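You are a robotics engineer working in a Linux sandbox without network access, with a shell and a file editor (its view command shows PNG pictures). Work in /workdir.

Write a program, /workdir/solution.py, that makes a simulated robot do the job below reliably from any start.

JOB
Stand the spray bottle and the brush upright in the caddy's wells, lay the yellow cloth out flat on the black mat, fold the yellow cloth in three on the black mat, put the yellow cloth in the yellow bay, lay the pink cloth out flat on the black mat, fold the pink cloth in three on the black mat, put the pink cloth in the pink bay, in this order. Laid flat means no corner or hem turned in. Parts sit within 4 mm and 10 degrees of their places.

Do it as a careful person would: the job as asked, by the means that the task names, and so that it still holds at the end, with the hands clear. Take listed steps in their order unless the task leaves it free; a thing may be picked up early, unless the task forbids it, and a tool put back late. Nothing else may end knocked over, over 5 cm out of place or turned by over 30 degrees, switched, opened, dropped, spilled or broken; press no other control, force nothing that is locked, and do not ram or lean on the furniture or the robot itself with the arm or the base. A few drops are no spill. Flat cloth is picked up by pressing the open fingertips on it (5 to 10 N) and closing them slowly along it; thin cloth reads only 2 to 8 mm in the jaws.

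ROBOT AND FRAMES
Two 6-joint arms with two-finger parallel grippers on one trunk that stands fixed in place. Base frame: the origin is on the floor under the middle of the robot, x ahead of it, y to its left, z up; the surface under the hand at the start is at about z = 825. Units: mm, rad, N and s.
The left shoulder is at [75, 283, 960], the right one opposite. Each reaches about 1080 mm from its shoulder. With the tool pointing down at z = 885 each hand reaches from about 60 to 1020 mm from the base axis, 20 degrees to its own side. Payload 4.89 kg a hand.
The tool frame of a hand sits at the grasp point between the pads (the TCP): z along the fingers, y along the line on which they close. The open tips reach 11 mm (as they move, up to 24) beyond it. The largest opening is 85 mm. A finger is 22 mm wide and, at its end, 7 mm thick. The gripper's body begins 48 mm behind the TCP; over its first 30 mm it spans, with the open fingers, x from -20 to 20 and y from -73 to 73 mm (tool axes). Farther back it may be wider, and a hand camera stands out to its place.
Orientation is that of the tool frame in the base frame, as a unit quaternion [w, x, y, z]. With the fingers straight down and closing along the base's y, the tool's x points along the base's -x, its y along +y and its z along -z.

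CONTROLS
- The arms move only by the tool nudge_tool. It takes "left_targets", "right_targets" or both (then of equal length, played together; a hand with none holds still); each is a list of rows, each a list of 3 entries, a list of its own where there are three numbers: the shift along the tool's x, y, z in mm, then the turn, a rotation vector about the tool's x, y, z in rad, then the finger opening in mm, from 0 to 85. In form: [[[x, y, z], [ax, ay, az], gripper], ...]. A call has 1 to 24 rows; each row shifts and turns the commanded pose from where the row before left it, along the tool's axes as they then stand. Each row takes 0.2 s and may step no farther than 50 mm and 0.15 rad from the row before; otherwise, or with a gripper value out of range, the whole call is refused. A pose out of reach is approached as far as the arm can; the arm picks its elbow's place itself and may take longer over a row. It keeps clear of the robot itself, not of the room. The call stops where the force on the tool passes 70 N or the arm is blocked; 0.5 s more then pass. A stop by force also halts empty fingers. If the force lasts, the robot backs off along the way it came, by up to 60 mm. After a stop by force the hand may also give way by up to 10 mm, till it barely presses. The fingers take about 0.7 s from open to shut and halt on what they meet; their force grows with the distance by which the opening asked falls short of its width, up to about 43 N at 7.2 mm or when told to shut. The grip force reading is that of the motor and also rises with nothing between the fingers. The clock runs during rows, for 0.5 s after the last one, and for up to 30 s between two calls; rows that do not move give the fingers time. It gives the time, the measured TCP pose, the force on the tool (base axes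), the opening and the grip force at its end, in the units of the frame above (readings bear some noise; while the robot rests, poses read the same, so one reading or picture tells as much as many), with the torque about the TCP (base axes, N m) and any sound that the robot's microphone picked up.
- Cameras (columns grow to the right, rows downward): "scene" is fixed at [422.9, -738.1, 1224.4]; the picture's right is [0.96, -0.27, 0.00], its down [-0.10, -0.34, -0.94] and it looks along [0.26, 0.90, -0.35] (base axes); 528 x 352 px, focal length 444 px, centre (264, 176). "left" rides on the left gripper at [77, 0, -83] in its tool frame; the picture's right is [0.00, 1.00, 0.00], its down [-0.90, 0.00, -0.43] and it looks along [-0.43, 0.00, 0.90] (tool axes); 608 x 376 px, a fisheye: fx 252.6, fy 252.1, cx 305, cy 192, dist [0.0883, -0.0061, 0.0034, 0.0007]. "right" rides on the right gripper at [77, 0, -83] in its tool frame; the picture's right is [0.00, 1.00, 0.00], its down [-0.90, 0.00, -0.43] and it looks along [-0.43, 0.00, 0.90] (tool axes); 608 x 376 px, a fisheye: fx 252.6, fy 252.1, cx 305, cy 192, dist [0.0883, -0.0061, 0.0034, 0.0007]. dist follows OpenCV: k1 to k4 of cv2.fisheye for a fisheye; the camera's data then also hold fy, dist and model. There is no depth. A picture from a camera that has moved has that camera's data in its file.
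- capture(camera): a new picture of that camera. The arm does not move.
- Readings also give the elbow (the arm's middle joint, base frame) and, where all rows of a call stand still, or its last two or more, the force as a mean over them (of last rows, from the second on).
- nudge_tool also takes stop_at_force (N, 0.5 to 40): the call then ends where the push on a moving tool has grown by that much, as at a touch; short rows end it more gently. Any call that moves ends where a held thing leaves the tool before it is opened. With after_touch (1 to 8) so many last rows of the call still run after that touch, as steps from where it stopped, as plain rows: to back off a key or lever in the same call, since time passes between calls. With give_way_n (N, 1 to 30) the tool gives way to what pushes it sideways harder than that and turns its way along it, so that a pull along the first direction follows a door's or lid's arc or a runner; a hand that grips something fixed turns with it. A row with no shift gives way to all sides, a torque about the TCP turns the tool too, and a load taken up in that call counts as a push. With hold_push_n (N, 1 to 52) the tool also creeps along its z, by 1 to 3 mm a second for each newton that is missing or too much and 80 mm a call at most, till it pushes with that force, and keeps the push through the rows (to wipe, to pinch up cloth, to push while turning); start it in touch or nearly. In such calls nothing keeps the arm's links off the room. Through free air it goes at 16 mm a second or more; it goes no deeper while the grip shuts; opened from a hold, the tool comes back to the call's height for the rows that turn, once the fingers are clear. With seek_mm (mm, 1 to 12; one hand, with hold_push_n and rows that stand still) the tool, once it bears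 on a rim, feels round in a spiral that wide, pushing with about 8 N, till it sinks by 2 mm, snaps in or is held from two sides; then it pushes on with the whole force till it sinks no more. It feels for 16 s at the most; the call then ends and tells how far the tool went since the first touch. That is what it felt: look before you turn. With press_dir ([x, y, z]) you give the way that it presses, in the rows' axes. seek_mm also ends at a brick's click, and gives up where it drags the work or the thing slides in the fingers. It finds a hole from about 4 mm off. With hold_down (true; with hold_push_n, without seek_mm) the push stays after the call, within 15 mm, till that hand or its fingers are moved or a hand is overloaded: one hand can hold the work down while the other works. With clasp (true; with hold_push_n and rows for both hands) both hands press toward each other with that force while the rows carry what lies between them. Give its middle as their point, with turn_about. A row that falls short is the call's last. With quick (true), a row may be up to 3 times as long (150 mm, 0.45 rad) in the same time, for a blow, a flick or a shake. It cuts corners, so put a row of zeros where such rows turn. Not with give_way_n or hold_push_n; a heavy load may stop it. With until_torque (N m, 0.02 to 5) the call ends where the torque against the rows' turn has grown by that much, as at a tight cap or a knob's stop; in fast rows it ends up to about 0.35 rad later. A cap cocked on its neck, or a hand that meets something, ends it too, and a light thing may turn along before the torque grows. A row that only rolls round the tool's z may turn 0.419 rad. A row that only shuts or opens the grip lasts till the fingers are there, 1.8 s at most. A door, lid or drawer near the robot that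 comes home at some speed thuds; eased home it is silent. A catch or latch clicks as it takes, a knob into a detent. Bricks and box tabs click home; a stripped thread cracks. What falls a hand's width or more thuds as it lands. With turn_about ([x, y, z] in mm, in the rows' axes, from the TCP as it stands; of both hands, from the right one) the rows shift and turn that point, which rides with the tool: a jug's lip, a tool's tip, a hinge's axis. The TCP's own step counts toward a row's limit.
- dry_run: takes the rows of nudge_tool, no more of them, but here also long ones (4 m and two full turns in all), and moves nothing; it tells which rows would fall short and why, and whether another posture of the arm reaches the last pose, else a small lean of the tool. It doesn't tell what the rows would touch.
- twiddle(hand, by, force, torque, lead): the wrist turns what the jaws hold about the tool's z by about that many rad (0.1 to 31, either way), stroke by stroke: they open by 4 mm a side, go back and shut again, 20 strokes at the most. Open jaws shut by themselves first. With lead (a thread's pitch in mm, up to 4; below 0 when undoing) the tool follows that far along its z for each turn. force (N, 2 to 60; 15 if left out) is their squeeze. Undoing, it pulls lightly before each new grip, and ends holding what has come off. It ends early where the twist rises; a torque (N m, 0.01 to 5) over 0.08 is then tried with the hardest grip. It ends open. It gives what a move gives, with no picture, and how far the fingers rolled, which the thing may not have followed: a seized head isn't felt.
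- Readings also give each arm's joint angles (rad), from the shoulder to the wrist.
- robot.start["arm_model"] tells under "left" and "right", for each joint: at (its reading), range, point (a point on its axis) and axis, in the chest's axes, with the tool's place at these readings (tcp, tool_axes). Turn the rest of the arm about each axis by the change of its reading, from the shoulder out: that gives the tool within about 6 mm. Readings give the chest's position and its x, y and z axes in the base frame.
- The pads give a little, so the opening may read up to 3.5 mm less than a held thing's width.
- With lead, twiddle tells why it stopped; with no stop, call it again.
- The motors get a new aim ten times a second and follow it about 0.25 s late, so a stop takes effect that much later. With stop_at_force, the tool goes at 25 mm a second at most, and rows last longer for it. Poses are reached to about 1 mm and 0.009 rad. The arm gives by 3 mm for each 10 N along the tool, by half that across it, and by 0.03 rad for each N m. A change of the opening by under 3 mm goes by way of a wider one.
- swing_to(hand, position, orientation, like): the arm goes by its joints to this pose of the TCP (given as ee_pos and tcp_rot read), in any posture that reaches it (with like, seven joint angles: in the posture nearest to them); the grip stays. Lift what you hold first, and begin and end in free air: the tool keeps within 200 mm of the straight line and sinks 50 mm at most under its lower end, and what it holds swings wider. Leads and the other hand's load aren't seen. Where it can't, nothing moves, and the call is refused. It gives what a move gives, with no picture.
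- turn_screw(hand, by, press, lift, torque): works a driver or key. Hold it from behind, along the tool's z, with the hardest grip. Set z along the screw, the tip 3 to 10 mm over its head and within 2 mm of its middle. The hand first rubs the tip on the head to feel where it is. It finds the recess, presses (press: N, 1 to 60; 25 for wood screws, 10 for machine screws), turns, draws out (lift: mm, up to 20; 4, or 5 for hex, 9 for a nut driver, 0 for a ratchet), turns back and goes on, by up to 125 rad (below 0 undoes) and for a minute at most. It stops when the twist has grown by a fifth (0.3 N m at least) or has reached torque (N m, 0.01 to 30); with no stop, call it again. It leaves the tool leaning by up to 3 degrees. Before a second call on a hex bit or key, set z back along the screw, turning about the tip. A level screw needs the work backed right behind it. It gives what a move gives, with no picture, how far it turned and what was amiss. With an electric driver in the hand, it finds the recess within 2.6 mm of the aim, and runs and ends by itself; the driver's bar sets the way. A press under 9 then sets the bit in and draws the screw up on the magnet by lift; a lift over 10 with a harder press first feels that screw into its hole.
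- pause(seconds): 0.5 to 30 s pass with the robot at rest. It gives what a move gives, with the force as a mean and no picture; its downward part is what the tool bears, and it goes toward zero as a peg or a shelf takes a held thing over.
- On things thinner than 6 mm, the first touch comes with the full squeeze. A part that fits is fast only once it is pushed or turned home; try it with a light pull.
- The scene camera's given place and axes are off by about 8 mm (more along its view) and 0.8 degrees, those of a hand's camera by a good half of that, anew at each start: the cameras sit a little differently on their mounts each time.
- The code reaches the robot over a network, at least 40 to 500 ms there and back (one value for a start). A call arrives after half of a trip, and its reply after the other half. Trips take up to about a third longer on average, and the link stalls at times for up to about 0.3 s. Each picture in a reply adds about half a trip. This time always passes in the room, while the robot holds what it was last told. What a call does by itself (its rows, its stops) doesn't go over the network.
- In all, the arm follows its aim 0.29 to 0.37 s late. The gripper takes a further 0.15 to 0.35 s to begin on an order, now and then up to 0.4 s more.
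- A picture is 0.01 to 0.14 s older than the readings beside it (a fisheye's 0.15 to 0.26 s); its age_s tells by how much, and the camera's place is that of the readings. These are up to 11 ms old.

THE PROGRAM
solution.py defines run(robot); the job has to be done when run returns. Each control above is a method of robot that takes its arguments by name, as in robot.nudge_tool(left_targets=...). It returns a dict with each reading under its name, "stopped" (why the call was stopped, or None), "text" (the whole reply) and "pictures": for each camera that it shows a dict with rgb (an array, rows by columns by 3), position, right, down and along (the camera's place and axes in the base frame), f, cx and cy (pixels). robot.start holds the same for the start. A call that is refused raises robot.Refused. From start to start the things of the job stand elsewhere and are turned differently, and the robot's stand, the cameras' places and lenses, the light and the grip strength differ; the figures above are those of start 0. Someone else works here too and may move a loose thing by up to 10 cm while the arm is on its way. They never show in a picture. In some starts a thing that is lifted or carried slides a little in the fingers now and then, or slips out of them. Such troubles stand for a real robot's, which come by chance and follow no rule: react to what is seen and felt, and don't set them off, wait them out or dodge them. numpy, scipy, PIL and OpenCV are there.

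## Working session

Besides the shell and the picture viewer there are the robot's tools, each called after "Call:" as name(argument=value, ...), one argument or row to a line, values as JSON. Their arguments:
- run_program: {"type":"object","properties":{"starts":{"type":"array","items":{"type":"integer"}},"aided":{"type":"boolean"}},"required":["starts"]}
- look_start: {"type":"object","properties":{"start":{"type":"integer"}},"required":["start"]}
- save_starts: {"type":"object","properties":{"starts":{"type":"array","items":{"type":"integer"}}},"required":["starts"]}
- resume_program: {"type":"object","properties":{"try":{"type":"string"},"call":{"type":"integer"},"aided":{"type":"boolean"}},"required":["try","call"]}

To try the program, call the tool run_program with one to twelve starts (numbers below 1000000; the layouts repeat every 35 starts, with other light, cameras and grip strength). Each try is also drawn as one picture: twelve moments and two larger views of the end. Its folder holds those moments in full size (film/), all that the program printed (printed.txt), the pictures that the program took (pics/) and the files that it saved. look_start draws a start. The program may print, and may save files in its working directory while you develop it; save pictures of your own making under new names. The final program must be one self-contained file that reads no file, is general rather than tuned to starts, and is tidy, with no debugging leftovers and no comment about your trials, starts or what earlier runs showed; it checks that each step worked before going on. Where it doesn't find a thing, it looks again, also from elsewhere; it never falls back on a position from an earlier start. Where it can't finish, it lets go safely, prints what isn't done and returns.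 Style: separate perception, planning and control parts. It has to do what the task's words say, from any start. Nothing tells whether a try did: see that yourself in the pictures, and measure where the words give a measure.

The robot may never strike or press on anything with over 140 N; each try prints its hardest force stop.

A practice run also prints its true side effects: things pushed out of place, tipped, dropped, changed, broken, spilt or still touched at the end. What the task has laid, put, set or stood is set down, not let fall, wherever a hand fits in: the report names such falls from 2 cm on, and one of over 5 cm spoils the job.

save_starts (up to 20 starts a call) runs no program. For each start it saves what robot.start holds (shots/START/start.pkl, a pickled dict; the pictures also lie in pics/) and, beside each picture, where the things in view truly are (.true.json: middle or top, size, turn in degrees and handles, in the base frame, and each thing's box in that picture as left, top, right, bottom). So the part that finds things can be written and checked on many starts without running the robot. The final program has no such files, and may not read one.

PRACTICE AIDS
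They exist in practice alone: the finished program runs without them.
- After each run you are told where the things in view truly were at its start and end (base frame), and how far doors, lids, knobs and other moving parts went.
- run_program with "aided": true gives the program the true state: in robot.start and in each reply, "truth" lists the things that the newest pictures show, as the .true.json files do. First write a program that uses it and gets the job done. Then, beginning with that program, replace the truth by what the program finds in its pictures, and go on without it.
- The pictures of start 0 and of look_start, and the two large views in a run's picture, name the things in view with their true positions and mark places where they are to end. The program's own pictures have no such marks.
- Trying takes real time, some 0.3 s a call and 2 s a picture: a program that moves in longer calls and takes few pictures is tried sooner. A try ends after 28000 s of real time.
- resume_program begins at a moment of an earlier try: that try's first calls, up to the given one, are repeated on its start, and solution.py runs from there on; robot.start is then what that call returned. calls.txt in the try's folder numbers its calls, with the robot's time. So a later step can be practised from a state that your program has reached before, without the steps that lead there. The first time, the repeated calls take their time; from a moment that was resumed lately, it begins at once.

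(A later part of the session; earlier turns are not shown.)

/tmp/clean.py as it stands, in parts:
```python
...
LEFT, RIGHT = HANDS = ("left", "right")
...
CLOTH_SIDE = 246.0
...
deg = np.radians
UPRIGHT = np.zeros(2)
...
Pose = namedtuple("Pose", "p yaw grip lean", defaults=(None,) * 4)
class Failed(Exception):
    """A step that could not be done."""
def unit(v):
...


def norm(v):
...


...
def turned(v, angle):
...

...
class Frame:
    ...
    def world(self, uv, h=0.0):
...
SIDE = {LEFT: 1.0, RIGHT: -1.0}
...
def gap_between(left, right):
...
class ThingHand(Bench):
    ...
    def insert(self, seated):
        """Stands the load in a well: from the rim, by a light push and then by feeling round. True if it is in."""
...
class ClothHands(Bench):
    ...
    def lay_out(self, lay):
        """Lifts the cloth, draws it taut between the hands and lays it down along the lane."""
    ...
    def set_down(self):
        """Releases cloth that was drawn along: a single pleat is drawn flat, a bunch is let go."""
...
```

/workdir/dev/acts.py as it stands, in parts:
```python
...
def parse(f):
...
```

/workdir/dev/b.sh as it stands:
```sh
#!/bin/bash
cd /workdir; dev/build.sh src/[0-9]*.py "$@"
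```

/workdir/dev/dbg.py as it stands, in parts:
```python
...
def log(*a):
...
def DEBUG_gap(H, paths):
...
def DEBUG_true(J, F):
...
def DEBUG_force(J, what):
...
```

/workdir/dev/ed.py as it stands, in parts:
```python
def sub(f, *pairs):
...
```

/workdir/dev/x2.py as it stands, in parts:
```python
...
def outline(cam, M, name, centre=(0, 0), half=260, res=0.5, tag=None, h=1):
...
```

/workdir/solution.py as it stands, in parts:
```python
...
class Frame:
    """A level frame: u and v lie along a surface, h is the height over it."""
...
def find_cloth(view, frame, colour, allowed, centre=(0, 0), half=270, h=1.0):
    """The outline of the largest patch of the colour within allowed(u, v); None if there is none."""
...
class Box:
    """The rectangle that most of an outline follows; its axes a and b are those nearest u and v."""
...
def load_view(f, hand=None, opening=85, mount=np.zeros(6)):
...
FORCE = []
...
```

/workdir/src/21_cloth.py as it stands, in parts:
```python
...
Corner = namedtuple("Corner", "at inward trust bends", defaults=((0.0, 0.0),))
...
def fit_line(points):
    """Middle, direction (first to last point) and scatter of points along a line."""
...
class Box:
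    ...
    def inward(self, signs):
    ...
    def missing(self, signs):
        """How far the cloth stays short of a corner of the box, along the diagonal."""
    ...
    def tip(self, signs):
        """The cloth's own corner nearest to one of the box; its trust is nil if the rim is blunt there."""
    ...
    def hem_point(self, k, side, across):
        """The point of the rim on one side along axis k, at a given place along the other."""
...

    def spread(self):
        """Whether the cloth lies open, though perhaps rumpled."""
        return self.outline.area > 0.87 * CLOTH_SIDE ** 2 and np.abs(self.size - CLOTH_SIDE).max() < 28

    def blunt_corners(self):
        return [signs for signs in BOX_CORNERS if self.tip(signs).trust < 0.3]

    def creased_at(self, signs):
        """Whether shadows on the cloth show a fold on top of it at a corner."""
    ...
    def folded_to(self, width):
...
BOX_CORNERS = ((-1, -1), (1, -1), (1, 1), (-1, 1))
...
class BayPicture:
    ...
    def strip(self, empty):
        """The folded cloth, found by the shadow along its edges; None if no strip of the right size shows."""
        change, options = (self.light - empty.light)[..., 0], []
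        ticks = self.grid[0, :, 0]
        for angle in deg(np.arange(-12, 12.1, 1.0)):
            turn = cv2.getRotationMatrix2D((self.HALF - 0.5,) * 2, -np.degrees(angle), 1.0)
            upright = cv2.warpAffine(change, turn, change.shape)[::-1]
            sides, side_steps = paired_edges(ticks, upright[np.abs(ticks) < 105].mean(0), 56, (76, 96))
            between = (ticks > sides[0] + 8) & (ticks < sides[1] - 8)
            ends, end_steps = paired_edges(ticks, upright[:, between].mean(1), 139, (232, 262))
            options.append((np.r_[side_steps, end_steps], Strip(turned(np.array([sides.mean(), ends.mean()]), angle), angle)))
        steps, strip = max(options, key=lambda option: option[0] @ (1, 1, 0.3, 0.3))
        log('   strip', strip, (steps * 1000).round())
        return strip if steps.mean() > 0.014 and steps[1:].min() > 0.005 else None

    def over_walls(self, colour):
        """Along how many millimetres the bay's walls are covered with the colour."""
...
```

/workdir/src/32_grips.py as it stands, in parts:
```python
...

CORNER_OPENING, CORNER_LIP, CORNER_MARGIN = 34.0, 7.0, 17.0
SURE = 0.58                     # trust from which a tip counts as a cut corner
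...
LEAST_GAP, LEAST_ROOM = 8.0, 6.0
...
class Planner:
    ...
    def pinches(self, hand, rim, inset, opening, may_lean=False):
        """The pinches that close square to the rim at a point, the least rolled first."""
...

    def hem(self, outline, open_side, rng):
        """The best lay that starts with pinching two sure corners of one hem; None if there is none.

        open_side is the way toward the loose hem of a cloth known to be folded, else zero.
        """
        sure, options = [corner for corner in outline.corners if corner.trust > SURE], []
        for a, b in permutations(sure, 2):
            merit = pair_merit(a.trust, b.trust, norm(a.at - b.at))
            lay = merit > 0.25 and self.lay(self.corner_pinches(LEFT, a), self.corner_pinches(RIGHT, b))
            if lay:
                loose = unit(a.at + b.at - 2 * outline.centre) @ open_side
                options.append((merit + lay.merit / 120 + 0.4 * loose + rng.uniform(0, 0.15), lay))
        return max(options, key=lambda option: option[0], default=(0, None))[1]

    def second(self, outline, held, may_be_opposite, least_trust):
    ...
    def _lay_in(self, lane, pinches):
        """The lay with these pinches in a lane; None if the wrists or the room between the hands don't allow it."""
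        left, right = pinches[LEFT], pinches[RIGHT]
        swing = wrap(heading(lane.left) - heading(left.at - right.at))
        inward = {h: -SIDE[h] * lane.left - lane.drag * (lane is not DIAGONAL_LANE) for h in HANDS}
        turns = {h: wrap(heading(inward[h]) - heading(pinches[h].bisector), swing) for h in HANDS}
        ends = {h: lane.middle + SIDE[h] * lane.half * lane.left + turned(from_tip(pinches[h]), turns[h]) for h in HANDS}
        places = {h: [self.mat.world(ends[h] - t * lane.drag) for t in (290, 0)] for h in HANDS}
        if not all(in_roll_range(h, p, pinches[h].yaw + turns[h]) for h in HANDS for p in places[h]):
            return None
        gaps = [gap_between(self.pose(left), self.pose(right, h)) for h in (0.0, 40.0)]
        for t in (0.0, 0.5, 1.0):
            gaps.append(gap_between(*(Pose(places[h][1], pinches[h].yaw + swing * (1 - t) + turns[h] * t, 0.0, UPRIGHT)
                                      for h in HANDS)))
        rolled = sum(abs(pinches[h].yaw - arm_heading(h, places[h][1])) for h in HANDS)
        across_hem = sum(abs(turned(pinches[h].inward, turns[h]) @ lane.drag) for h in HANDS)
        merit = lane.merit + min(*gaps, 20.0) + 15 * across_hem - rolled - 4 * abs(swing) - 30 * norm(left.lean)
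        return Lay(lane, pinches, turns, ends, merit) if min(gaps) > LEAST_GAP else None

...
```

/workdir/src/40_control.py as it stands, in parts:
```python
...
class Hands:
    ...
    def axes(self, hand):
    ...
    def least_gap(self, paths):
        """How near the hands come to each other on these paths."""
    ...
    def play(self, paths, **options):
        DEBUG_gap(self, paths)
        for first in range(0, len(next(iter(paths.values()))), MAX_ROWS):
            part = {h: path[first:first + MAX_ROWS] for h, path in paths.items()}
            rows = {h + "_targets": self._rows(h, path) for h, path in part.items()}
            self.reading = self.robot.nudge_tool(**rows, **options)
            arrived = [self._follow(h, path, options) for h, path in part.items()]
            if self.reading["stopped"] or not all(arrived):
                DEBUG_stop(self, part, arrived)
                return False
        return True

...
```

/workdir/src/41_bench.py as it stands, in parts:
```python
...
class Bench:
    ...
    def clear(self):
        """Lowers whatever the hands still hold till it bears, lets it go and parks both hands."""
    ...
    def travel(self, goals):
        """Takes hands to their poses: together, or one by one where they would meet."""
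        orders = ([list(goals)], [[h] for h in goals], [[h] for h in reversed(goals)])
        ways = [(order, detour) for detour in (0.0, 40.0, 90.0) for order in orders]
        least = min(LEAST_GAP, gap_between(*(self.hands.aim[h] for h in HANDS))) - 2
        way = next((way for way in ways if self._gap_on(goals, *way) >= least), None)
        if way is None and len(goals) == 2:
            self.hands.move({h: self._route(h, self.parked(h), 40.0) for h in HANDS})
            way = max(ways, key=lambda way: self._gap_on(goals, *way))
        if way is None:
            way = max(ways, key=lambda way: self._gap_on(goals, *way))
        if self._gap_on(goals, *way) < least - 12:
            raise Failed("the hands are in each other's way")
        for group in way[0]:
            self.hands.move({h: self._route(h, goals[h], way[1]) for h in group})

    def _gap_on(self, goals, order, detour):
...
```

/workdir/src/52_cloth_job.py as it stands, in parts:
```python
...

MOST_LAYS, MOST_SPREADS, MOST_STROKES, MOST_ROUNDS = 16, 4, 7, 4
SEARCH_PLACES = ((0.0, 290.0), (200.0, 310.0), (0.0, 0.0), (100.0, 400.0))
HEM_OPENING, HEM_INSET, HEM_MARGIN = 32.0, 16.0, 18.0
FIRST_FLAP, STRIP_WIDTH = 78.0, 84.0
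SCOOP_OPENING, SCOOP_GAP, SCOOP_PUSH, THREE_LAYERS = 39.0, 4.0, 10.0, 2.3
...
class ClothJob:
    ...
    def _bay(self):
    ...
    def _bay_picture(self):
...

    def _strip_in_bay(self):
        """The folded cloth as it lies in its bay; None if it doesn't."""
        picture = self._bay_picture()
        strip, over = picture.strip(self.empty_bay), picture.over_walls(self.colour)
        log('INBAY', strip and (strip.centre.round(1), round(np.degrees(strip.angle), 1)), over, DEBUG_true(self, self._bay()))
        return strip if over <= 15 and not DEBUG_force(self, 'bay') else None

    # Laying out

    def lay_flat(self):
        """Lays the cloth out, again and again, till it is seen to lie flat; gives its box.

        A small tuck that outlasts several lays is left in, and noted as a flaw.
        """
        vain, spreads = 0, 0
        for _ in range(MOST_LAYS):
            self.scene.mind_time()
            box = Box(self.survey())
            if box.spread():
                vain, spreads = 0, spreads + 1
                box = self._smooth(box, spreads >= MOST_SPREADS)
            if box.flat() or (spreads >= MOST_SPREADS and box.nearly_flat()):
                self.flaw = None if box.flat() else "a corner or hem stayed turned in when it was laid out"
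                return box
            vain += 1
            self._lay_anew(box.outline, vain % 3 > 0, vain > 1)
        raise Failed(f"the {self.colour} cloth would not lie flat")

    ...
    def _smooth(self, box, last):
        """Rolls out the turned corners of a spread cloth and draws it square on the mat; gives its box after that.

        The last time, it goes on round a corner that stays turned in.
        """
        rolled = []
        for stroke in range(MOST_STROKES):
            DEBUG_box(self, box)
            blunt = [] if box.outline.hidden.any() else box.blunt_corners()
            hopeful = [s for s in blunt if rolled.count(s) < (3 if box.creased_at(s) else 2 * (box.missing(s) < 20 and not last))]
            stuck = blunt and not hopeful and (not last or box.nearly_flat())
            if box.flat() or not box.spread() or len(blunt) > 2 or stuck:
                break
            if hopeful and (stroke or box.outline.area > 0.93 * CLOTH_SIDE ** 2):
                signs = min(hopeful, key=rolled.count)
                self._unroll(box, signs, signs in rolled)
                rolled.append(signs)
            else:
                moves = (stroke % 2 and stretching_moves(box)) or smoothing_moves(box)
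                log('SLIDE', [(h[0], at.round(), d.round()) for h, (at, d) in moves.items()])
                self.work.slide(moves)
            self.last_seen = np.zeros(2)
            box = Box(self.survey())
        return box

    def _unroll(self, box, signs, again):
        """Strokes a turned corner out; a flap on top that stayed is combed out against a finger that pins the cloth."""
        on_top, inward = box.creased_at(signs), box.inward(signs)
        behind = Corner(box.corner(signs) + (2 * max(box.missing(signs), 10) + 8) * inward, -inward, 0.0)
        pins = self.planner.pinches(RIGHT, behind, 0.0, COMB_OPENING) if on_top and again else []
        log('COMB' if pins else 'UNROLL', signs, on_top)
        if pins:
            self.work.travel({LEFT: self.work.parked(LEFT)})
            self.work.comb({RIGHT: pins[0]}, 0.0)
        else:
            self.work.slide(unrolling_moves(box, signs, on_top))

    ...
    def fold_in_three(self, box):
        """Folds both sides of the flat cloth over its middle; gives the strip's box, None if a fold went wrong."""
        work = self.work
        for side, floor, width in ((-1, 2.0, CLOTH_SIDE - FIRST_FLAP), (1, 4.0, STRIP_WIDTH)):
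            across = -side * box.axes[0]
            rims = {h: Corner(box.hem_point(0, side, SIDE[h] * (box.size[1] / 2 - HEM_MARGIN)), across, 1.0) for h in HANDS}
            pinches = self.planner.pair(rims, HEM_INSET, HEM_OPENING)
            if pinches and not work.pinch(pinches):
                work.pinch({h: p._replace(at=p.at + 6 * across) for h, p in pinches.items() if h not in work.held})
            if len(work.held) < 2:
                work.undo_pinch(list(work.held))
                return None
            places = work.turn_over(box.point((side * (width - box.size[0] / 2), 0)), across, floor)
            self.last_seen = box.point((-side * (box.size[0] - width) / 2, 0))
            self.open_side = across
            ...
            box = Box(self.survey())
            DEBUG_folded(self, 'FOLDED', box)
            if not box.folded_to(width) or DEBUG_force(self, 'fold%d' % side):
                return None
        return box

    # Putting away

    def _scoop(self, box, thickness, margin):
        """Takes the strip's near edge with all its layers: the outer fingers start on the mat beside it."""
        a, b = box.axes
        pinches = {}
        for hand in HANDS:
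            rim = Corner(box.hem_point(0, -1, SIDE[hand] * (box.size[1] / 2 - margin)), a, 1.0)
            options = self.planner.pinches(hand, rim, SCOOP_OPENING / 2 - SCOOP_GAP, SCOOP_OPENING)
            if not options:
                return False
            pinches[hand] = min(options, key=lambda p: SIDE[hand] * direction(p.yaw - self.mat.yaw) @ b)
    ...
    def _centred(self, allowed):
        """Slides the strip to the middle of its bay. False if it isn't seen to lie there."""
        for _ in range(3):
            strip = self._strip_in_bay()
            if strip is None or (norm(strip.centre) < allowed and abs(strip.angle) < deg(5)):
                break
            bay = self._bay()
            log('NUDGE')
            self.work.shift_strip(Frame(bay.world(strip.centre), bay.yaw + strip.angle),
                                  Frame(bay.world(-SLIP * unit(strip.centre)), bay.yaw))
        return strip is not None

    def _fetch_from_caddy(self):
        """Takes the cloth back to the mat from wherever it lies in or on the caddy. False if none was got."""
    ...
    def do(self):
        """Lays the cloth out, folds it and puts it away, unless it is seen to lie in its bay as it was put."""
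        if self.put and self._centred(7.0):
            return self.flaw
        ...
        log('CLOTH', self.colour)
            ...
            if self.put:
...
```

View /tmp/a.png

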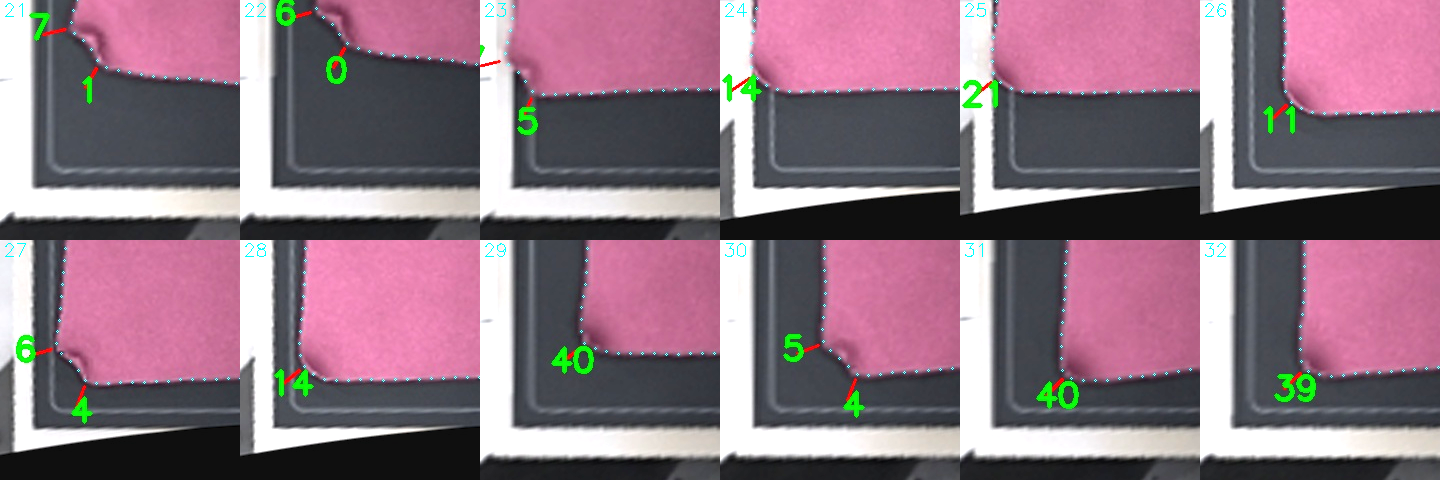

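```bash
cd /workdir; cp -r src old/src9; cat dev/ed.py; cat src/50_scene.py; python3 - <<'E'
import sys; sys.path.insert(0, 'dev')
from ed import sub, cut
sub('src/21_cloth.py',
 "return [signs for signs in BOX_CORNERS if self.tip(signs).trust < 0.3]", "return [signs for signs in BOX_CORNERS if self.tip(signs).trust < 0.25]",
 '''    def spread(self):''', '''    def roughest_side(self):
        """The way out to the hem that is least straight."""
        hems = {(k, side): np.array([self.hem_point(k, side, across) for across in range(-105, 106, 15)])
                for k in (0, 1) for side in (-1, 1)}
        k, side = max(hems, key=lambda key: fit_line(hems[key])[2])
        return side * self.axes[k]

    def spread(self):''',
 "return strip if steps.mean() > 0.014 and steps[1:].min() > 0.005 else None", "return strip if steps.mean() > 0.008 else None")
sub('src/32_grips.py',
 "CORNER_OPENING, CORNER_LIP, CORNER_MARGIN = 34.0, 7.0, 17.0", "CORNER_OPENING, CORNER_LIP, CORNER_MARGIN, FLAP_LIP = 34.0, 7.0, 17.0, 18.0",
 '''    def hem(self, outline, open_side, rng):''', '''    def hem(self, outline, best_side, rng):''',
 "open_side is the way toward the loose hem of a cloth known to be folded, else zero.", "best_side is the way toward the hem that should rather be taken, or zero.",
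 '''                loose = unit(a.at + b.at - 2 * outline.centre) @ open_side
                options.append((merit + lay.merit / 120 + 0.4 * loose + rng.uniform(0, 0.15), lay))
        return max(options, key=lambda option: option[0], default=(0, None))[1]
''', '''                liked = unit(a.at + b.at - 2 * outline.centre) @ best_side
                options.append((merit + lay.merit / 120 + 0.45 * liked + rng.uniform(0, 0.15), lay))
        return max(options, key=lambda option: option[0], default=(0, None))[1]

    def top_flap(self, box):
        """The lay that opens a strip: both hands pinch its top flap alone, well within the near edge."""
        options = {}
        for hand in HANDS:
            rim = Corner(box.hem_point(0, -1, SIDE[hand] * (box.size[1] / 2 - CORNER_MARGIN - 4)), box.axes[0], 1.0)
            options[hand] = [pinch._replace(bisector=box.inward((-1, SIDE[hand])))
                             for pinch in self.pinches(hand, rim, FLAP_LIP + CORNER_OPENING / 2, CORNER_OPENING)]
        return self.lay(options[LEFT], options[RIGHT])
''',
 '''        for t in (0.0, 0.5, 1.0):
            gaps.append(gap_between(*(Pose(places[h][1], pinches[h].yaw + swing * (1 - t) + turns[h] * t, 0.0, UPRIGHT)
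                                      for h in HANDS)))
''', '''        slack = {h: self.mat.world(SIDE[h] * (norm(left.at - right.at) - 7) / 2 * lane.left) for h in HANDS}
        hoisted = []
        for t in (0.0, 0.5, 1.0):
            yaws = {h: pinches[h].yaw + swing * (1 - t) + turns[h] * t for h in HANDS}
            gaps.append(gap_between(*(Pose(places[h][1], yaws[h], 0.0, UPRIGHT) for h in HANDS)))
            hoisted.append(gap_between(*(Pose(slack[h], yaws[h], 0.0, turned(pinches[h].lean, swing)) for h in HANDS)))
''',
 "if min(gaps) > LEAST_GAP else None", "if min(gaps) > LEAST_GAP and min(hoisted) > -2 else None")
sub('src/40_control.py',
 '''        DEBUG_gap(self, paths)
''', '''        DEBUG_gap(self, paths)
        if self.least_gap(paths) < min(gap_between(*self.aim.values()), 0.0) - 7:
            raise Failed("the hands are in each other's way")
''')
sub('src/41_bench.py', '''        if self._gap_on(goals, *way) < least - 12:
            raise Failed("the hands are in each other's way")
''', '')
f = 'src/52_cloth_job.py'
s = open(f).read().replace('open_side', 'best_side'); open(f, 'w').write(s)
sub(f, "16, 4, 7, 4", "18, 5, 6, 4", "78.0, 84.0", "78.0, 86.0",
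 '''    def _strip_in_bay(self):
        """The folded cloth as it lies in its bay; None if it doesn't."""
        picture = self._bay_picture()
        strip, over = picture.strip(self.empty_bay), picture.over_walls(self.colour)
        log('INBAY', strip and (strip.centre.round(1), round(np.degrees(strip.angle), 1)), over, DEBUG_true(self, self._bay()))
        return strip if over <= 15 and not DEBUG_force(self, 'bay') else None

''', '',
 '''                box = self._smooth(box, spreads >= MOST_SPREADS)
''', '''                box = self._smooth(box, spreads >= MOST_SPREADS)
                self.best_side = -box.roughest_side()
''',
 '''            hopeful = [s for s in blunt if rolled.count(s) < (3 if box.creased_at(s) else 2 * (box.missing(s) < 20 and not last))]
''', '''            tries = {s: 3 if box.creased_at(s) else 1 if box.missing(s) > SMALL_TUCK else 0 if last else 2 for s in blunt}
            hopeful = [s for s in blunt if rolled.count(s) < tries[s]]
''',
 "on_top, inward = box.creased_at(signs), box.inward(signs)", "on_top, inward = box.creased_at(signs) or box.missing(signs) > SMALL_TUCK, box.inward(signs)",
 "SEARCH_PLACES = ", "SMALL_TUCK = 10.0               # a turned corner that casts no shadow is taken to lie beneath if it is no deeper\nSEARCH_PLACES = ",
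 '''            if not box.folded_to(width) or DEBUG_force(self, 'fold%d' % side):
                return None
        return box
''', '''            if not box.folded_to(width) or DEBUG_force(self, 'fold%d' % side):
                if box.size[0] < CLOTH_SIDE / 2:
                    self._open_strip(box)
                return None
        return box

    def _open_strip(self, box):
        """Lays a badly folded strip out again; layers that are squeezed together would cling."""
        lay = self.planner.top_flap(box)
        log('OPEN', lay and lay.lane.drag)
        if lay and self.work.pinch(lay.pinches, floor=4.0):
            self.work.lay_out(lay)
            self.last_seen, self.best_side = np.zeros(2), -lay.lane.drag
        self.work.set_down()
''',
 '''        for _ in range(3):
            strip = self._strip_in_bay()
            if strip is None or (norm(strip.centre) < allowed and abs(strip.angle) < deg(5)):
                break
            bay = self._bay()
''', '''        for nudges in range(MOST_NUDGES + 1):
            picture, bay = self._bay_picture(), self._bay()
            strip = picture.strip(self.empty_bay)
            within = strip is not None and picture.over_walls(self.colour) <= 15
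            log('INBAY', strip and (strip.centre.round(1), round(np.degrees(strip.angle), 1)), within, DEBUG_true(self, bay))
            if strip is None or nudges == MOST_NUDGES or (within and norm(strip.centre) < allowed and abs(strip.angle) < deg(5)):
                return within
''',
 '''        return strip is not None

''', '\n',
 "MOST_LAYS, MOST_SPREADS, MOST_STROKES, MOST_ROUNDS = 18, 5, 6, 4", "MOST_LAYS, MOST_SPREADS, MOST_STROKES, MOST_NUDGES, MOST_ROUNDS = 18, 5, 6, 3, 4",
 '''        if self.put and self._centred(7.0):''', '''        self.work.held.clear()
        if self.put and self._centred(7.0):''')
E
grep -n "MOST_SECONDS" src/*
```

```text
def sub(f, *pairs):
    s=open(f).read()
    for a,b in zip(pairs[::2],pairs[1::2]):
        assert a in s, (f,a)
        s=s.replace(a,b)
    open(f,'w').write(s)
def cut(f,a,b,new):
    s=open(f).read(); i=s.index(a); j=s.index(b,i) if b else len(s); open(f,'w').write(s[:i]+new+s[j:])


# ----------------------------------------------------------------------------
# The job: getting to know the table
# ----------------------------------------------------------------------------

MOST_SECONDS = 3000.0
# Each hand's poses (place, height, heading on the mat) for pictures that measure its camera's mount.
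MOUNT_VIEWS = ((LEFT, (-40, 60), 206, 90), (LEFT, (0, -50), 125, -75), (RIGHT, (60, 0), 206, 15), (RIGHT, (-50, 0), 125, 165))


class Scene:
    """The mat and the caddy, and what the hands have to keep clear of."""

    def __init__(self, hands):
        self.hands = hands
        self.mat = self._measure_mat()
        self.bench = Bench(hands, self.mat)
        self.obstacles = Obstacles()

    def _measure_mat(self):
        hands = self.hands
        views = [View(hands.robot.start["pictures"][h], h, hands.width(h)) for h in HANDS]
        for shift in ((0, 0), (60, 80), (60, -160), (-120, 80)):
            if any(shift):
                hands.move({h: Pose(hands.aim[h].p + np.r_[shift, 0]) for h in HANDS})
                views = [hands.look(h) for h in HANDS]
            mat = find_mat(views)
            if mat is None:
                continue
            bench = Bench(hands, mat)
            for hand, place, height, turn in MOUNT_VIEWS:
                bench.alone(hand, Pose(mat.world(place, height), mat.yaw + deg(turn), OPEN, UPRIGHT))
                views.append(hands.look(hand))
            mat, mounts, scatter = fit_mounts(views, mat)
            log("CAL", mat.origin.round(2).tolist(), ",", round(float(np.degrees(mat.yaw)), 3), ",", [mounts[h].round(5).tolist() for h in HANDS], "#", scatter); say(hands, "cal")
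            if scatter < 1.0:
                hands.mount_error = mounts
                return mat
        raise Failed("the mat was not found")

    def mind_time(self):
        if self.hands.reading["t"] > MOST_SECONDS:
            raise Failed("it has taken too long")

    def floor_at(self, p):
        """The height of the table, the mat or the caddy's floor under a point; None off the table."""
        place = self.mat.local(p)[:2]
        if place.min() < TABLE_EDGE - 10 or place.max() > 520:
            return None
        if (np.abs(self.obstacles.caddy.local(p)[:2]) < CADDY_SIZE / 2).all():
            return self.obstacles.caddy.origin[2]
        return self.mat.origin[2] if np.abs(place).max() < MAT_SIDE / 2 else TABLE_Z

    def measure_caddy(self, over=(17.0, -30.0)):
        """Looks down on the caddy, which stands loose, and notes where it now is; gives that view."""
        known = self.obstacles.caddy
        places = [self.mat.world(place) for place in ((300, 0), (300, 140), (200, -60), (380, 20))]
        for place in ([known.world(over)] if known else []) + places:
            pose = Pose(np.r_[place[:2], self.mat.origin[2] + 231], self.mat.yaw, OPEN, UPRIGHT)
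            self.bench.alone(RIGHT, within_reach(RIGHT, pose))
            view = self.hands.look(RIGHT)
            caddy = (known and fit_caddy(view, known)) or find_caddy(view)
            if caddy:
                log('CADDY', caddy.origin.round(1), round(np.degrees(caddy.yaw), 2))
                self.obstacles.note_caddy(caddy)
                return view
        raise Failed("the caddy was not found")
src/50_scene.py:7:MOST_SECONDS = 3000.0
src/50_scene.py:43:        if self.hands.reading["t"] > MOST_SECONDS:
```

```bash
cd /workdir; python3 - <<'E'
import sys; sys.path.insert(0, 'dev')
from ed import sub
sub('src/52_cloth_job.py', '"""Lays a badly folded strip out again; layers that are squeezed together would cling."""', '"""Takes a badly folded strip by its top flap and lays it out again."""')
sub('src/50_scene.py', 'MOST_SECONDS = 3000.0', 'MOST_SECONDS = 2000.0')
E
cat > dev/e16.py <<'E'
MOST_SECONDS = 1300.0
def DEBUG_setup():
    if VAR % 2 == 0: FORCE.append(('pink', 'fold1'))
    log('PLAN', FORCE)
E
dev/b.sh dev/{dbg,e16}.py; cat > /tmp/u.py <<'E'
import pickle, glob, sys, os
exec(open('solution.py').read()); os.chdir('/tmp')
mat = Frame((541, 42, 827), deg(-45))
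for s in (1171, 1174, 1170):
    out = []
    for f in sorted(glob.glob('/workdir/runs/021_start%d/pics/*right.png' % s)):
        o = find_cloth(load_view(f), mat, 'pink', lambda u, v: (u > -175) & (u < 175))
        if o and o.area > 0.9 * 246 ** 2:
            b = Box(o); r = b.roughest_side(); out.append('%.3f %s' % (o.area / 246 ** 2, '-+'[int(r.sum() > 0)] + 'uv'[int(abs(r[1]) > .5)]))
    print(s, out)
E
python3 /tmp/u.py; cat dev/fake.py | head -150
```

```text
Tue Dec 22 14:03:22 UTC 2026
1171 ['0.942 +u', '0.955 +u', '0.945 +u', '0.940 +v', '0.969 +u', '0.945 +v', '0.972 +u', '0.905 -v', '0.947 +v', '0.976 +u', '0.945 +u', '0.951 +v', '0.943 +v', '0.950 +v', '0.974 +u', '0.913 -v', '0.919 -v', '0.948 +v', '0.972 +v', '0.968 +v', '0.948 +v', '0.956 +v', '0.973 +v', '0.960 +u', '0.990 +u']
1174 ['0.959 +u', '0.973 +u', '0.968 +u', '0.959 +u', '0.956 -u', '0.958 -u', '0.976 -u', '0.971 +v', '0.967 +v', '0.984 -u', '0.987 +v', '0.986 -u', '0.988 +v', '0.985 -u', '0.990 +v', '0.992 +v', '0.987 -u', '1.035 +u']
1170 ['0.912 +u', '0.967 +u', '0.948 +u', '0.970 -u', '0.955 +u', '0.975 -u', '0.987 -v', '0.996 -v', '0.933 -v', '0.941 +u', '0.950 -v', '0.948 -v', '0.961 -v', '0.954 +u', '0.961 +u', '0.936 -u', '1.000 +v', '0.999 +u']
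"""Runs solution.py against a kinematic stand-in, with pictures redrawn from a flat drawing, to catch plain bugs."""
import sys, pickle, os, glob, json
exec(open('/workdir/solution.py').read())
class Fake:
    class Refused(Exception): pass
    def __init__(s, start, states):
        s.start = pickle.load(open('/workdir/shots/%d/start.pkl' % start, 'rb')); s.r = {k: v for k, v in s.start.items() if k != 'pictures'}
        s.p = {h: np.array(s.r[h + '_ee_pos'], float) for h in HANDS}; s.R = {h: Rotation.from_quat([0, 1, 0, 0]).as_matrix() for h in HANDS}
        T = {t['name']: t for c in ('scene', 'left', 'right') for t in json.load(open(f'/workdir/shots/{start}/pics/000_{c}.true.json'))['things']}
        s.r['stopped'] = None; s.r['text'] = ''; s.calls = 0; s.states = states; s.M = Frame(T['black mat']['top'], deg(-45)); s.C = Frame(s.M.world((302, 27.6), 2), deg(-45))
        s.things = {th.name: [np.r_[T[n]['centre'][:2], 825.], UP.copy()] for th, n in ((BOTTLE, 'screen spray bottle'), (BRUSH, 'dusting brush'))}; s.held = None
        s.pinkat = s.M.local(T['pink cloth']['centre'])[:2]; s.worst = 99
        s.start = dict(s.start); s.start['pictures'] = {h: s.capture(h, s.start)['pictures'][h] for h in HANDS}
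    def floor(s, p):
        for th in THINGS:
            if norm((s.C.world(th.well) - p)[:2]) < 2.5: return 829.
            if norm((s.C.world(th.well) - p)[:2]) < 25: return 853.5
        return 827. if np.abs(s.M.local(p)[:2]).max() < 153 else 825.
    def nudge_tool(s, **k):
        s.calls += 1; n = None; s.r['stopped'] = None
        if k.get('stop_at_force') == 1.2:
            m = int(max(1, (215 - norm(s.p[LEFT] - s.p[RIGHT])) / 6)); k = {x: v[:m] for x, v in k.items() if 'targets' in x}; s.r['stopped'] = 'as much as was asked'
        for h in HANDS:
            rows = k.get(h + '_targets')
            if not rows: continue
            assert len(rows) <= 24 and n in (None, len(rows)); n = len(rows)
            for d, t, g in rows:
                assert norm(d) <= 50 and norm(t) <= 0.15 and 0 <= g <= 85, (d, t, g)
                s.p[h] = s.p[h] + s.R[h] @ d; s.R[h] = s.R[h] @ Rotation.from_rotvec(t).as_matrix()
                y, l = yaw_and_lean(s.R[h])
                tip = s.p[h] + 24 * s.R[h][:, 2]; st = norm(wrist(h, tip, l)[1] - SHOULDER[h])
                if st > 800: log('  !! REACH', h, s.M.local(tip).round(), round(st))
                if k.get('stop_at_force') == 1.2 and len([1 for x in HANDS if k.get(x + '_targets')]) == 2 and h == RIGHT and norm(s.p[LEFT] - s.p[RIGHT]) > 200: break
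                for th in THINGS:
                    f, a = s.things[th.name]
                    if h == LEFT and s.held and s.held[0] is th:
                        f, a = s.things[th.name] = [s.p[h] + s.R[h] @ s.held[1], s.R[h] @ s.held[2]]
                        if g > th.width:
                            s.held = None
                            if f[2] > s.floor(f) + 15: s.things[th.name] = [np.r_[f[:2], s.floor(f) + th.width / 2], np.r_[direction(f[0]), 0]]
                            else: s.things[th.name] = [np.r_[f[:2], s.floor(f)], UP.copy()]
                        elif k.get('stop_at_force') and f[2] < s.floor(f): s.r['stopped'] = 'as much as was asked'
                    elif h == LEFT and g < th.width and norm(np.cross(tip - f, a)) < 12 and 10 < (tip - f) @ a < th.length:
                        f = f - s.R[h][:, 1] * ((f - tip) @ s.R[h][:, 1]); s.held = (th, s.R[h].T @ (f - s.p[h]), s.R[h].T @ a)
                    else:
                        c, r = hand_balls(h, Pose(tip, y, g, l)); tc, tr = thing_balls(th, f, a)
                        gap = (norm(c[:, None] - tc) - r[:, None] - tr).min()
                        if gap < -3 and norm(np.cross(tip - f, a)) > 15: log('  !! HIT', h, th.name, round(gap), s.M.local(tip).round())
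                if s.r['stopped'] and k.get('stop_at_force'): break
            x, y, z, w = Rotation.from_matrix(s.R[h]).as_quat()
            s.r[h + '_ee_pos'] = s.p[h].round(1).tolist(); s.r[h + '_tcp_rot'] = [w, x, y, z]
            s.r[h + '_gripper_width'] = s.held[0].width - 2 if s.held and h == LEFT else max(g, 2.5 if 'STRIP' not in open('log.txt').read().split('CLOTH')[-1] else 5.0)
        s.r['t'] += 0.2 * n + 0.5
        return dict(s.r)
    def pause(s, seconds): return dict(s.r)
    def capture(s, camera, start=None):
        h = camera; pic = dict(s.start['pictures'][h]); R = s.R[h]
        pic.update(position=s.p[h] + R @ [77, 0, -83], right=R @ [0, 1, 0], down=R @ unit([-0.9, 0, -0.43]), along=R @ unit([-0.43, 0, 0.9]))
        v = View(pic, h, 85); px = np.stack(np.meshgrid(np.arange(608), np.arange(376)), -1)
        ray = v.ray(px); on = lambda F, hh: F.local(v.place + ray * (F.origin[2] + hh - v.place[2]) / ray[..., 2:])[..., :2]
        q = on(s.M, 0); img = np.full((376, 608, 3), 200, np.uint8); img[(np.abs(q) < 153).all(-1)] = 55
        RGB = {'yellow': (190, 150, 30), 'pink': (190, 90, 130)}
        c0, c1, c2 = on(s.C, 0), on(s.C, 22), on(s.C, 24.5)
        for name, b in BAYS.items(): img[(np.abs(c0 - b) < BAY_SIZE / 2).all(-1) & (np.abs(c1 - b) < BAY_SIZE / 2).all(-1)] = RGB[name]
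        for th in THINGS: img[norm(c2 - th.well) < th.bore / 2] = 110
        for name, poly in s.states(s).items():
            top = np.zeros((2400, 2400), np.uint8); cv2.fillPoly(top, [np.int32(np.array(poly, float) * 2 + 1000)], 1)
            i = np.clip(q * 2 + 1000, 0, 2399).astype(int); img[top[i[..., 1], i[..., 0]] > 0] = RGB[name] if s.M.local(s.C.origin)[0] - 122 > np.mean(poly, 0)[0] or np.mean(poly, 0)[1] > 200 else np.array(RGB[name]) * 1.15
        for th in sorted(THINGS, key=lambda th: -norm(s.things[th.name][0] - v.place)):
            f, a = s.things[th.name]; ac = unit(np.cross(a, [.6, 0, .8])); ring = direction(np.arange(0, 6.28, .2)).T @ np.array([ac, np.cross(a, ac)])
            for lo, hi, r, sh in sorted(th.parts, key=lambda p: -abs((p[0] + p[1]) / 2 - (v.place - f) @ a)):
                pts = v.project(np.concatenate([f + e * a + r * ring for e in (lo, hi)]))
                cv2.fillConvexPoly(img, cv2.convexHull(np.int32(pts * 16)), {BLUE: (40, 80, 160), DARK: (35, 35, 35), PALE: (190, 190, 190)}[sh], cv2.LINE_AA, 4)
        pic['rgb'] = cv2.GaussianBlur(img, (0, 0), 0.7); return {'pictures': {h: pic}}
def states(s):
    parts = (open('log.txt').read() if os.path.exists('log.txt') else '').split('CLOTH')[1:] + ['', '']
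    def one(t, heap, bay):
        if t.count(' over ') > 0: return np.array([(-41, -123), (41, -123), (41, 123), (-41, 123)]) + (302, 27.6) + BAYS[bay]
        if ' hoisted' in t: return [(80, -123), (100, -123), (100, 123), (80, 123)]
        if t.count(' flipped') == 2: return [(-42, -123), (42, -123), (42, 123), (-42, 123)]
        if t.count(' flipped') == 1: return np.array([(-41, -123), (123, -123), (123, 123), (-41, 123)]) * (-1 if 'SIDE 1' in t else 1, 1)
        if t.count('taut') > 2 and t.count('UNROLL') > 2: return [(-123, -123), (123, -123), (123, 123), (-123, 123)]
        if t.count('taut') > 1: return [(-123, -123), (100, -123), (123, -100), (123, 123), (-123, 123)]
        if 'taut' in t: return [(-100, 190), (-100, -130), (74, 30)]
        if 'trailed' in t: return [(-10, 275), (-60, 130), (-60, 60), (0, 0), (60, 60), (60, 130)]
        return heap
    heap = np.array([(-103, 268), (-50, 235), (50, 235), (70, 330), (-75, 320)])
    return {'yellow': one(parts[0], heap, 'yellow'), 'pink': one(parts[1], heap - (0, 290) + s.pinkat, 'pink')}
if __name__ == '__main__':
    d = '/tmp/f%s' % sys.argv[1]; os.makedirs(d, exist_ok=True); os.chdir(d); os.system('rm -f *; touch log.txt')
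    f = Fake(int(sys.argv[1]), states)
    if len(sys.argv) > 2: variant = lambda r: int(sys.argv[2])
    run(f); print(sys.argv[1:], 'calls', f.calls, 't', round(f.r['t']), [(f.C.local(p).round(1)) for p, a in f.things.values()], [l.strip() for l in open('log.txt') if '!!' in l or 'FAIL' in l][:4])
```

```bash
cd /workdir; (python3 dev/fake.py 3 0 & python3 dev/fake.py 11 1; wait); grep -v caddyfit /tmp/f3/log.txt | sed -n '/CLOTH pink/,$p' | cut -c1-110 | head -70
```

```text
Both things stand in their wells and both cloths lie folded in their bays.
['11', '1'] calls 269 t 564 [array([ -60.4, -143.6,    0. ]), array([  59.6, -144. ,    0. ])] []
Not done: lay out, fold and put away the pink cloth; it has taken too long.
['3', '0'] calls 600 t 1349 [array([ -59.3, -143.9,    0. ]), array([  59.9, -143.7,    0. ])] ['FAILED the pink cloth would not lie flat', 'FAILED it has taken too long']
CLOTH pink
view 16 area 12700 hid 42 [(105, 297, 94), (255, 264, 67)]
view 17 area 12771 hid 0 [(105, 297, 94), (256, 264, 67), (276, 358, 60)]
ONE [135. 300.] 0.94 0.0
 shut t 337.4999999999997 l w2.5 wall 19
 pinched t 338.1999999999997 l w2.5 wall 19
 trailed t 346.4999999999997 l w2.5 wall 19
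view 18 area 20541 hid 6 [(0, 0, 98)]
DIAG [-4. 30.] 0.98 d 215 [-1. -0.] QQ 0.0
 shut t 356.9999999999997 r w2.5 wall 20
 pinched t 357.8999999999997 r w2.5 wall 20
 taut 202 t 360.6999999999997 l w2.5 r w2.5 wall 20
 laid t 363.7999999999997 l w2.5 r w2.5 wall 20
view 19 area 25539 hid 282 [(73, 30, 86)]
SECOND [44. 26.] 0.86 d 192 [0. 1.] PP 0.0
 shut t 377.99999999999966 r w2.5 wall 20
 pinched t 378.89999999999964 r w2.5 wall 20
 taut 204 t 383.0999999999996 l w2.5 r w2.5 wall 20
 laid t 386.9999999999996 l w2.5 r w2.5 wall 20
view 20 area 59822 hid 0 [(-121, 122, 95), (-121, -121, 97), (122, 122, 94)]
BOX [0. 0.] [245. 245.] -0.0 [1, 16, 1, 1] [97, 1, 94, 95] 11.6 cr 0 A 0.989 
UNROLL (1, -1) True
view 21 area 59877 hid 0 [(-121, 122, 95), (-121, -121, 97), (122, 122, 93)]
BOX [0. 0.] [245. 246.] -0.0 [1, 16, 1, 1] [97, 1, 93, 95] 11.6 cr 0 A 0.989 
HEM [(array([-97., 105.]), np.float64(0.95)), (array([ -97., -104.]), np.float64(0.97))] [-0. -1.] PP
 shut t 413.8999999999995 l w2.5 r w2.5 wall 21
 pinched t 414.7999999999995 l w2.5 r w2.5 wall 21
 taut 206 t 418.7999999999995 l w2.5 r w2.5 wall 21
 laid t 422.4999999999995 l w2.5 r w2.5 wall 21
view 22 area 59870 hid 0 [(-121, 122, 96), (-121, -121, 98), (121, 123, 91)]
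BOX [0. 0.] [246. 246.] 0.0 [1, 16, 1, 1] [98, 1, 91, 96] 11.4 cr 0 A 0.989 
UNROLL (1, -1) True
view 23 area 59867 hid 0 [(-121, 122, 96), (-121, -121, 98), (122, 122, 94)]
BOX [0. 0.] [245. 245.] -0.0 [1, 16, 1, 1] [98, 1, 94, 96] 11.5 cr 0 A 0.989 
HEM [(array([-105.,   98.]), np.float64(0.96)), (array([105.,  99.]), np.float64(0.94))] [0. 1.] PP
 shut t 452.8999999999994 l w2.5 r w2.5 wall 23
 pinched t 453.7999999999994 l w2.5 r w2.5 wall 23
 taut 209 t 457.19999999999936 l w2.5 r w2.5 wall 23
 laid t 461.09999999999934 l w2.5 r w2.5 wall 23
view 24 area 59723 hid 0 [(-122, 122, 92), (-122, -121, 91), (121, 122, 95)]
BOX [-0.  0.] [245. 246.] 0.0 [1, 16, 1, 0] [91, 1, 95, 92] 11.0 cr 0 A 0.987 
UNROLL (1, -1) True
view 25 area 59975 hid 0 [(-122, 122, 91), (-122, -121, 91), (121, -121, 97), (121, 122, 95)]
BOX [-0.  0.] [245. 246.] 0.0 [1, 1, 1, 0] [91, 97, 95, 91] 1.0 cr 0 A 0.991 
FLAT None t 480.2999999999993 wall 24
 shut t 487.99999999999926 l w2.5 r w2.5 wall 24
 pinched t 488.89999999999924 l w2.5 r w2.5 wall 24
 flipped t 491.7999999999992 l w2.5 r w2.5 wall 24
view 26 area 40021 hid 0 [(-40, 121, 96), (-40, -121, 88), (122, -122, 87), (122, 121, 95)]
FOLDED [41.3 -0.1] [164. 245.] 0.0 0.6 False 
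 shut t 509.5999999999991 l w2.5 r w2.5 wall 24
 pinched t 510.4999999999991 l w2.5 r w2.5 wall 24
 flipped t 513.3999999999991 l w2.5 r w2.5 wall 24
view 27 area 20469 hid 0 [(-40, 121, 97), (-40, -122, 94), (41, -122, 96), (41, 121, 95)]
FOLDED [ 0.2 -0.1] [ 84. 245.] -0.0 1.0 True 
FORCED fold1
OPEN [-0. -1.]
 shut t 530.9999999999991 l w2.5 r w2.5 wall 25
 pinched t 531.8999999999991 l w2.5 r w2.5 wall 25
 taut 204 t 536.099999999999 l w2.5 r w2.5 wall 25
 laid t 539.799999999999 l w2.5 r w2.5 wall 25
view 28 area 20509 hid 0 [(-40, 121, 92), (-40, -121, 94), (41, -121, 85), (41, 122, 89)]
HEM [(array([-24.,  97.]), np.float64(0.92)), (array([  17., -104.]), np.float64(0.85))] [1. 0.] PP
 shut t 557.7999999999989 l w2.5 r w2.5 wall 26
 pinched t 558.6999999999989 l w2.5 r w2.5 wall 26
 taut 203 t 563.2999999999988 l w2.5 r w2.5 wall 26
 laid t 567.1999999999988 l w2.5 r w2.5 wall 26
view 29 area 20447 hid 0 [(-39, 121, 89), (-40, -122, 97), (41, -122, 97), (42, 121, 97)]
HEM [(array([ 18., 104.]), np.float64(0.98)), (array([  18., -105.]), np.float64(0.97))] [1. 0.] PP
 shut t 586.5999999999987 l w2.5 r w2.5 wall 27
```

```bash
cd /workdir; cat > dev/lanes.py <<'E'
import sys, glob, re, numpy as np, collections
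sys.path.insert(0, 'dev')
from acts import parse
R = collections.defaultdict(list)
for f in sorted(sum((glob.glob('runs/%s_*/log.txt' % r) for r in sys.argv[1:]), [])):
    ev = [e for e in parse(f) if e[0] != 'view']; prev = None
    for i, e in enumerate(ev):
        if e[0] in ('HEM', 'SECOND'):
            m = re.search(r'\[ ?(-?\d)\. +(-?\d)\.\] (\w\w)', e[1]); lane = {(1, 0): '+u', (0, 1): '+v', (-1, 0): '-u', (0, -1): '-v'}[int(m[1]), int(m[2])]
            j = i + 1
            while j < len(ev) and ev[j][0] not in ('HEM', 'ONE', 'FLAT', 'FAILED', 'SECOND'): j += 1
            spread_before = ev[i - 1][0] == 'BOX'
            R[e[0], 'from spread' if spread_before else 'other', lane, m[3]].append('F' if j < len(ev) and ev[j][0] == 'FLAT' else 's' if j > i + 1 and ev[i + 1][0] == 'BOX' else 'x')
for k in sorted(R): print(k, len(R[k]), ''.join(R[k]))
E
python3 dev/lanes.py 016 017 018 019 021; echo; python3 dev/lanes.py 020
```

```text
('HEM', 'from spread', '+u', 'PP') 10 FFFFFFsssF
('HEM', 'from spread', '+v', 'PP') 6 FFFFFF
('HEM', 'from spread', '-v', 'PP') 3 Fsx
('HEM', 'other', '+u', 'PP') 19 xsFxxFFFFxsxFssxxsF
('HEM', 'other', '+u', 'QP') 1 x
('HEM', 'other', '+v', 'PP') 7 sxFFFFx
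('HEM', 'other', '-v', 'PP') 15 FxsFxFxFFFFxFsF
('SECOND', 'other', '+u', 'PP') 19 FxxFFssFFxsFxFxxxFF
('SECOND', 'other', '+u', 'QP') 5 Fxxxx
('SECOND', 'other', '+v', 'PP') 66 FFFsxFFxsFsxxFFFsFFxxFFxFFFFFxFFFsxFsFxxFsFxFxxsFFxFsFFFFsFsFsFFFx
('SECOND', 'other', '-u', 'PP') 2 xx
('SECOND', 'other', '-v', 'QP') 8 xxFxxxxx

('HEM', 'from spread', '+u', 'PP') 17 xsxxsFssssxsssssx
('HEM', 'from spread', '+v', 'PP') 5 Fssss
('HEM', 'from spread', '-v', 'PP') 14 Fsssssssssxssx
('HEM', 'other', '+u', 'PP') 8 FFsFFxss
('HEM', 'other', '+u', 'PQ') 2 xF
('HEM', 'other', '+v', 'PP') 4 sssx
('HEM', 'other', '-v', 'PP') 10 xsxFxxFFFs
('HEM', 'other', '-v', 'QP') 1 x
('SECOND', 'other', '+u', 'PP') 13 xxxsxxxxxFxxx
('SECOND', 'other', '+u', 'QP') 7 xsFxxsx
('SECOND', 'other', '+v', 'PP') 14 FxFFFsxssFxFxs
('SECOND', 'other', '+v', 'QP') 1 x
('SECOND', 'other', '-u', 'PP') 1 x
('SECOND', 'other', '-u', 'QP') 1 x
('SECOND', 'other', '-v', 'PP') 1 x
('SECOND', 'other', '-v', 'QP') 7 xxxsxxs
```

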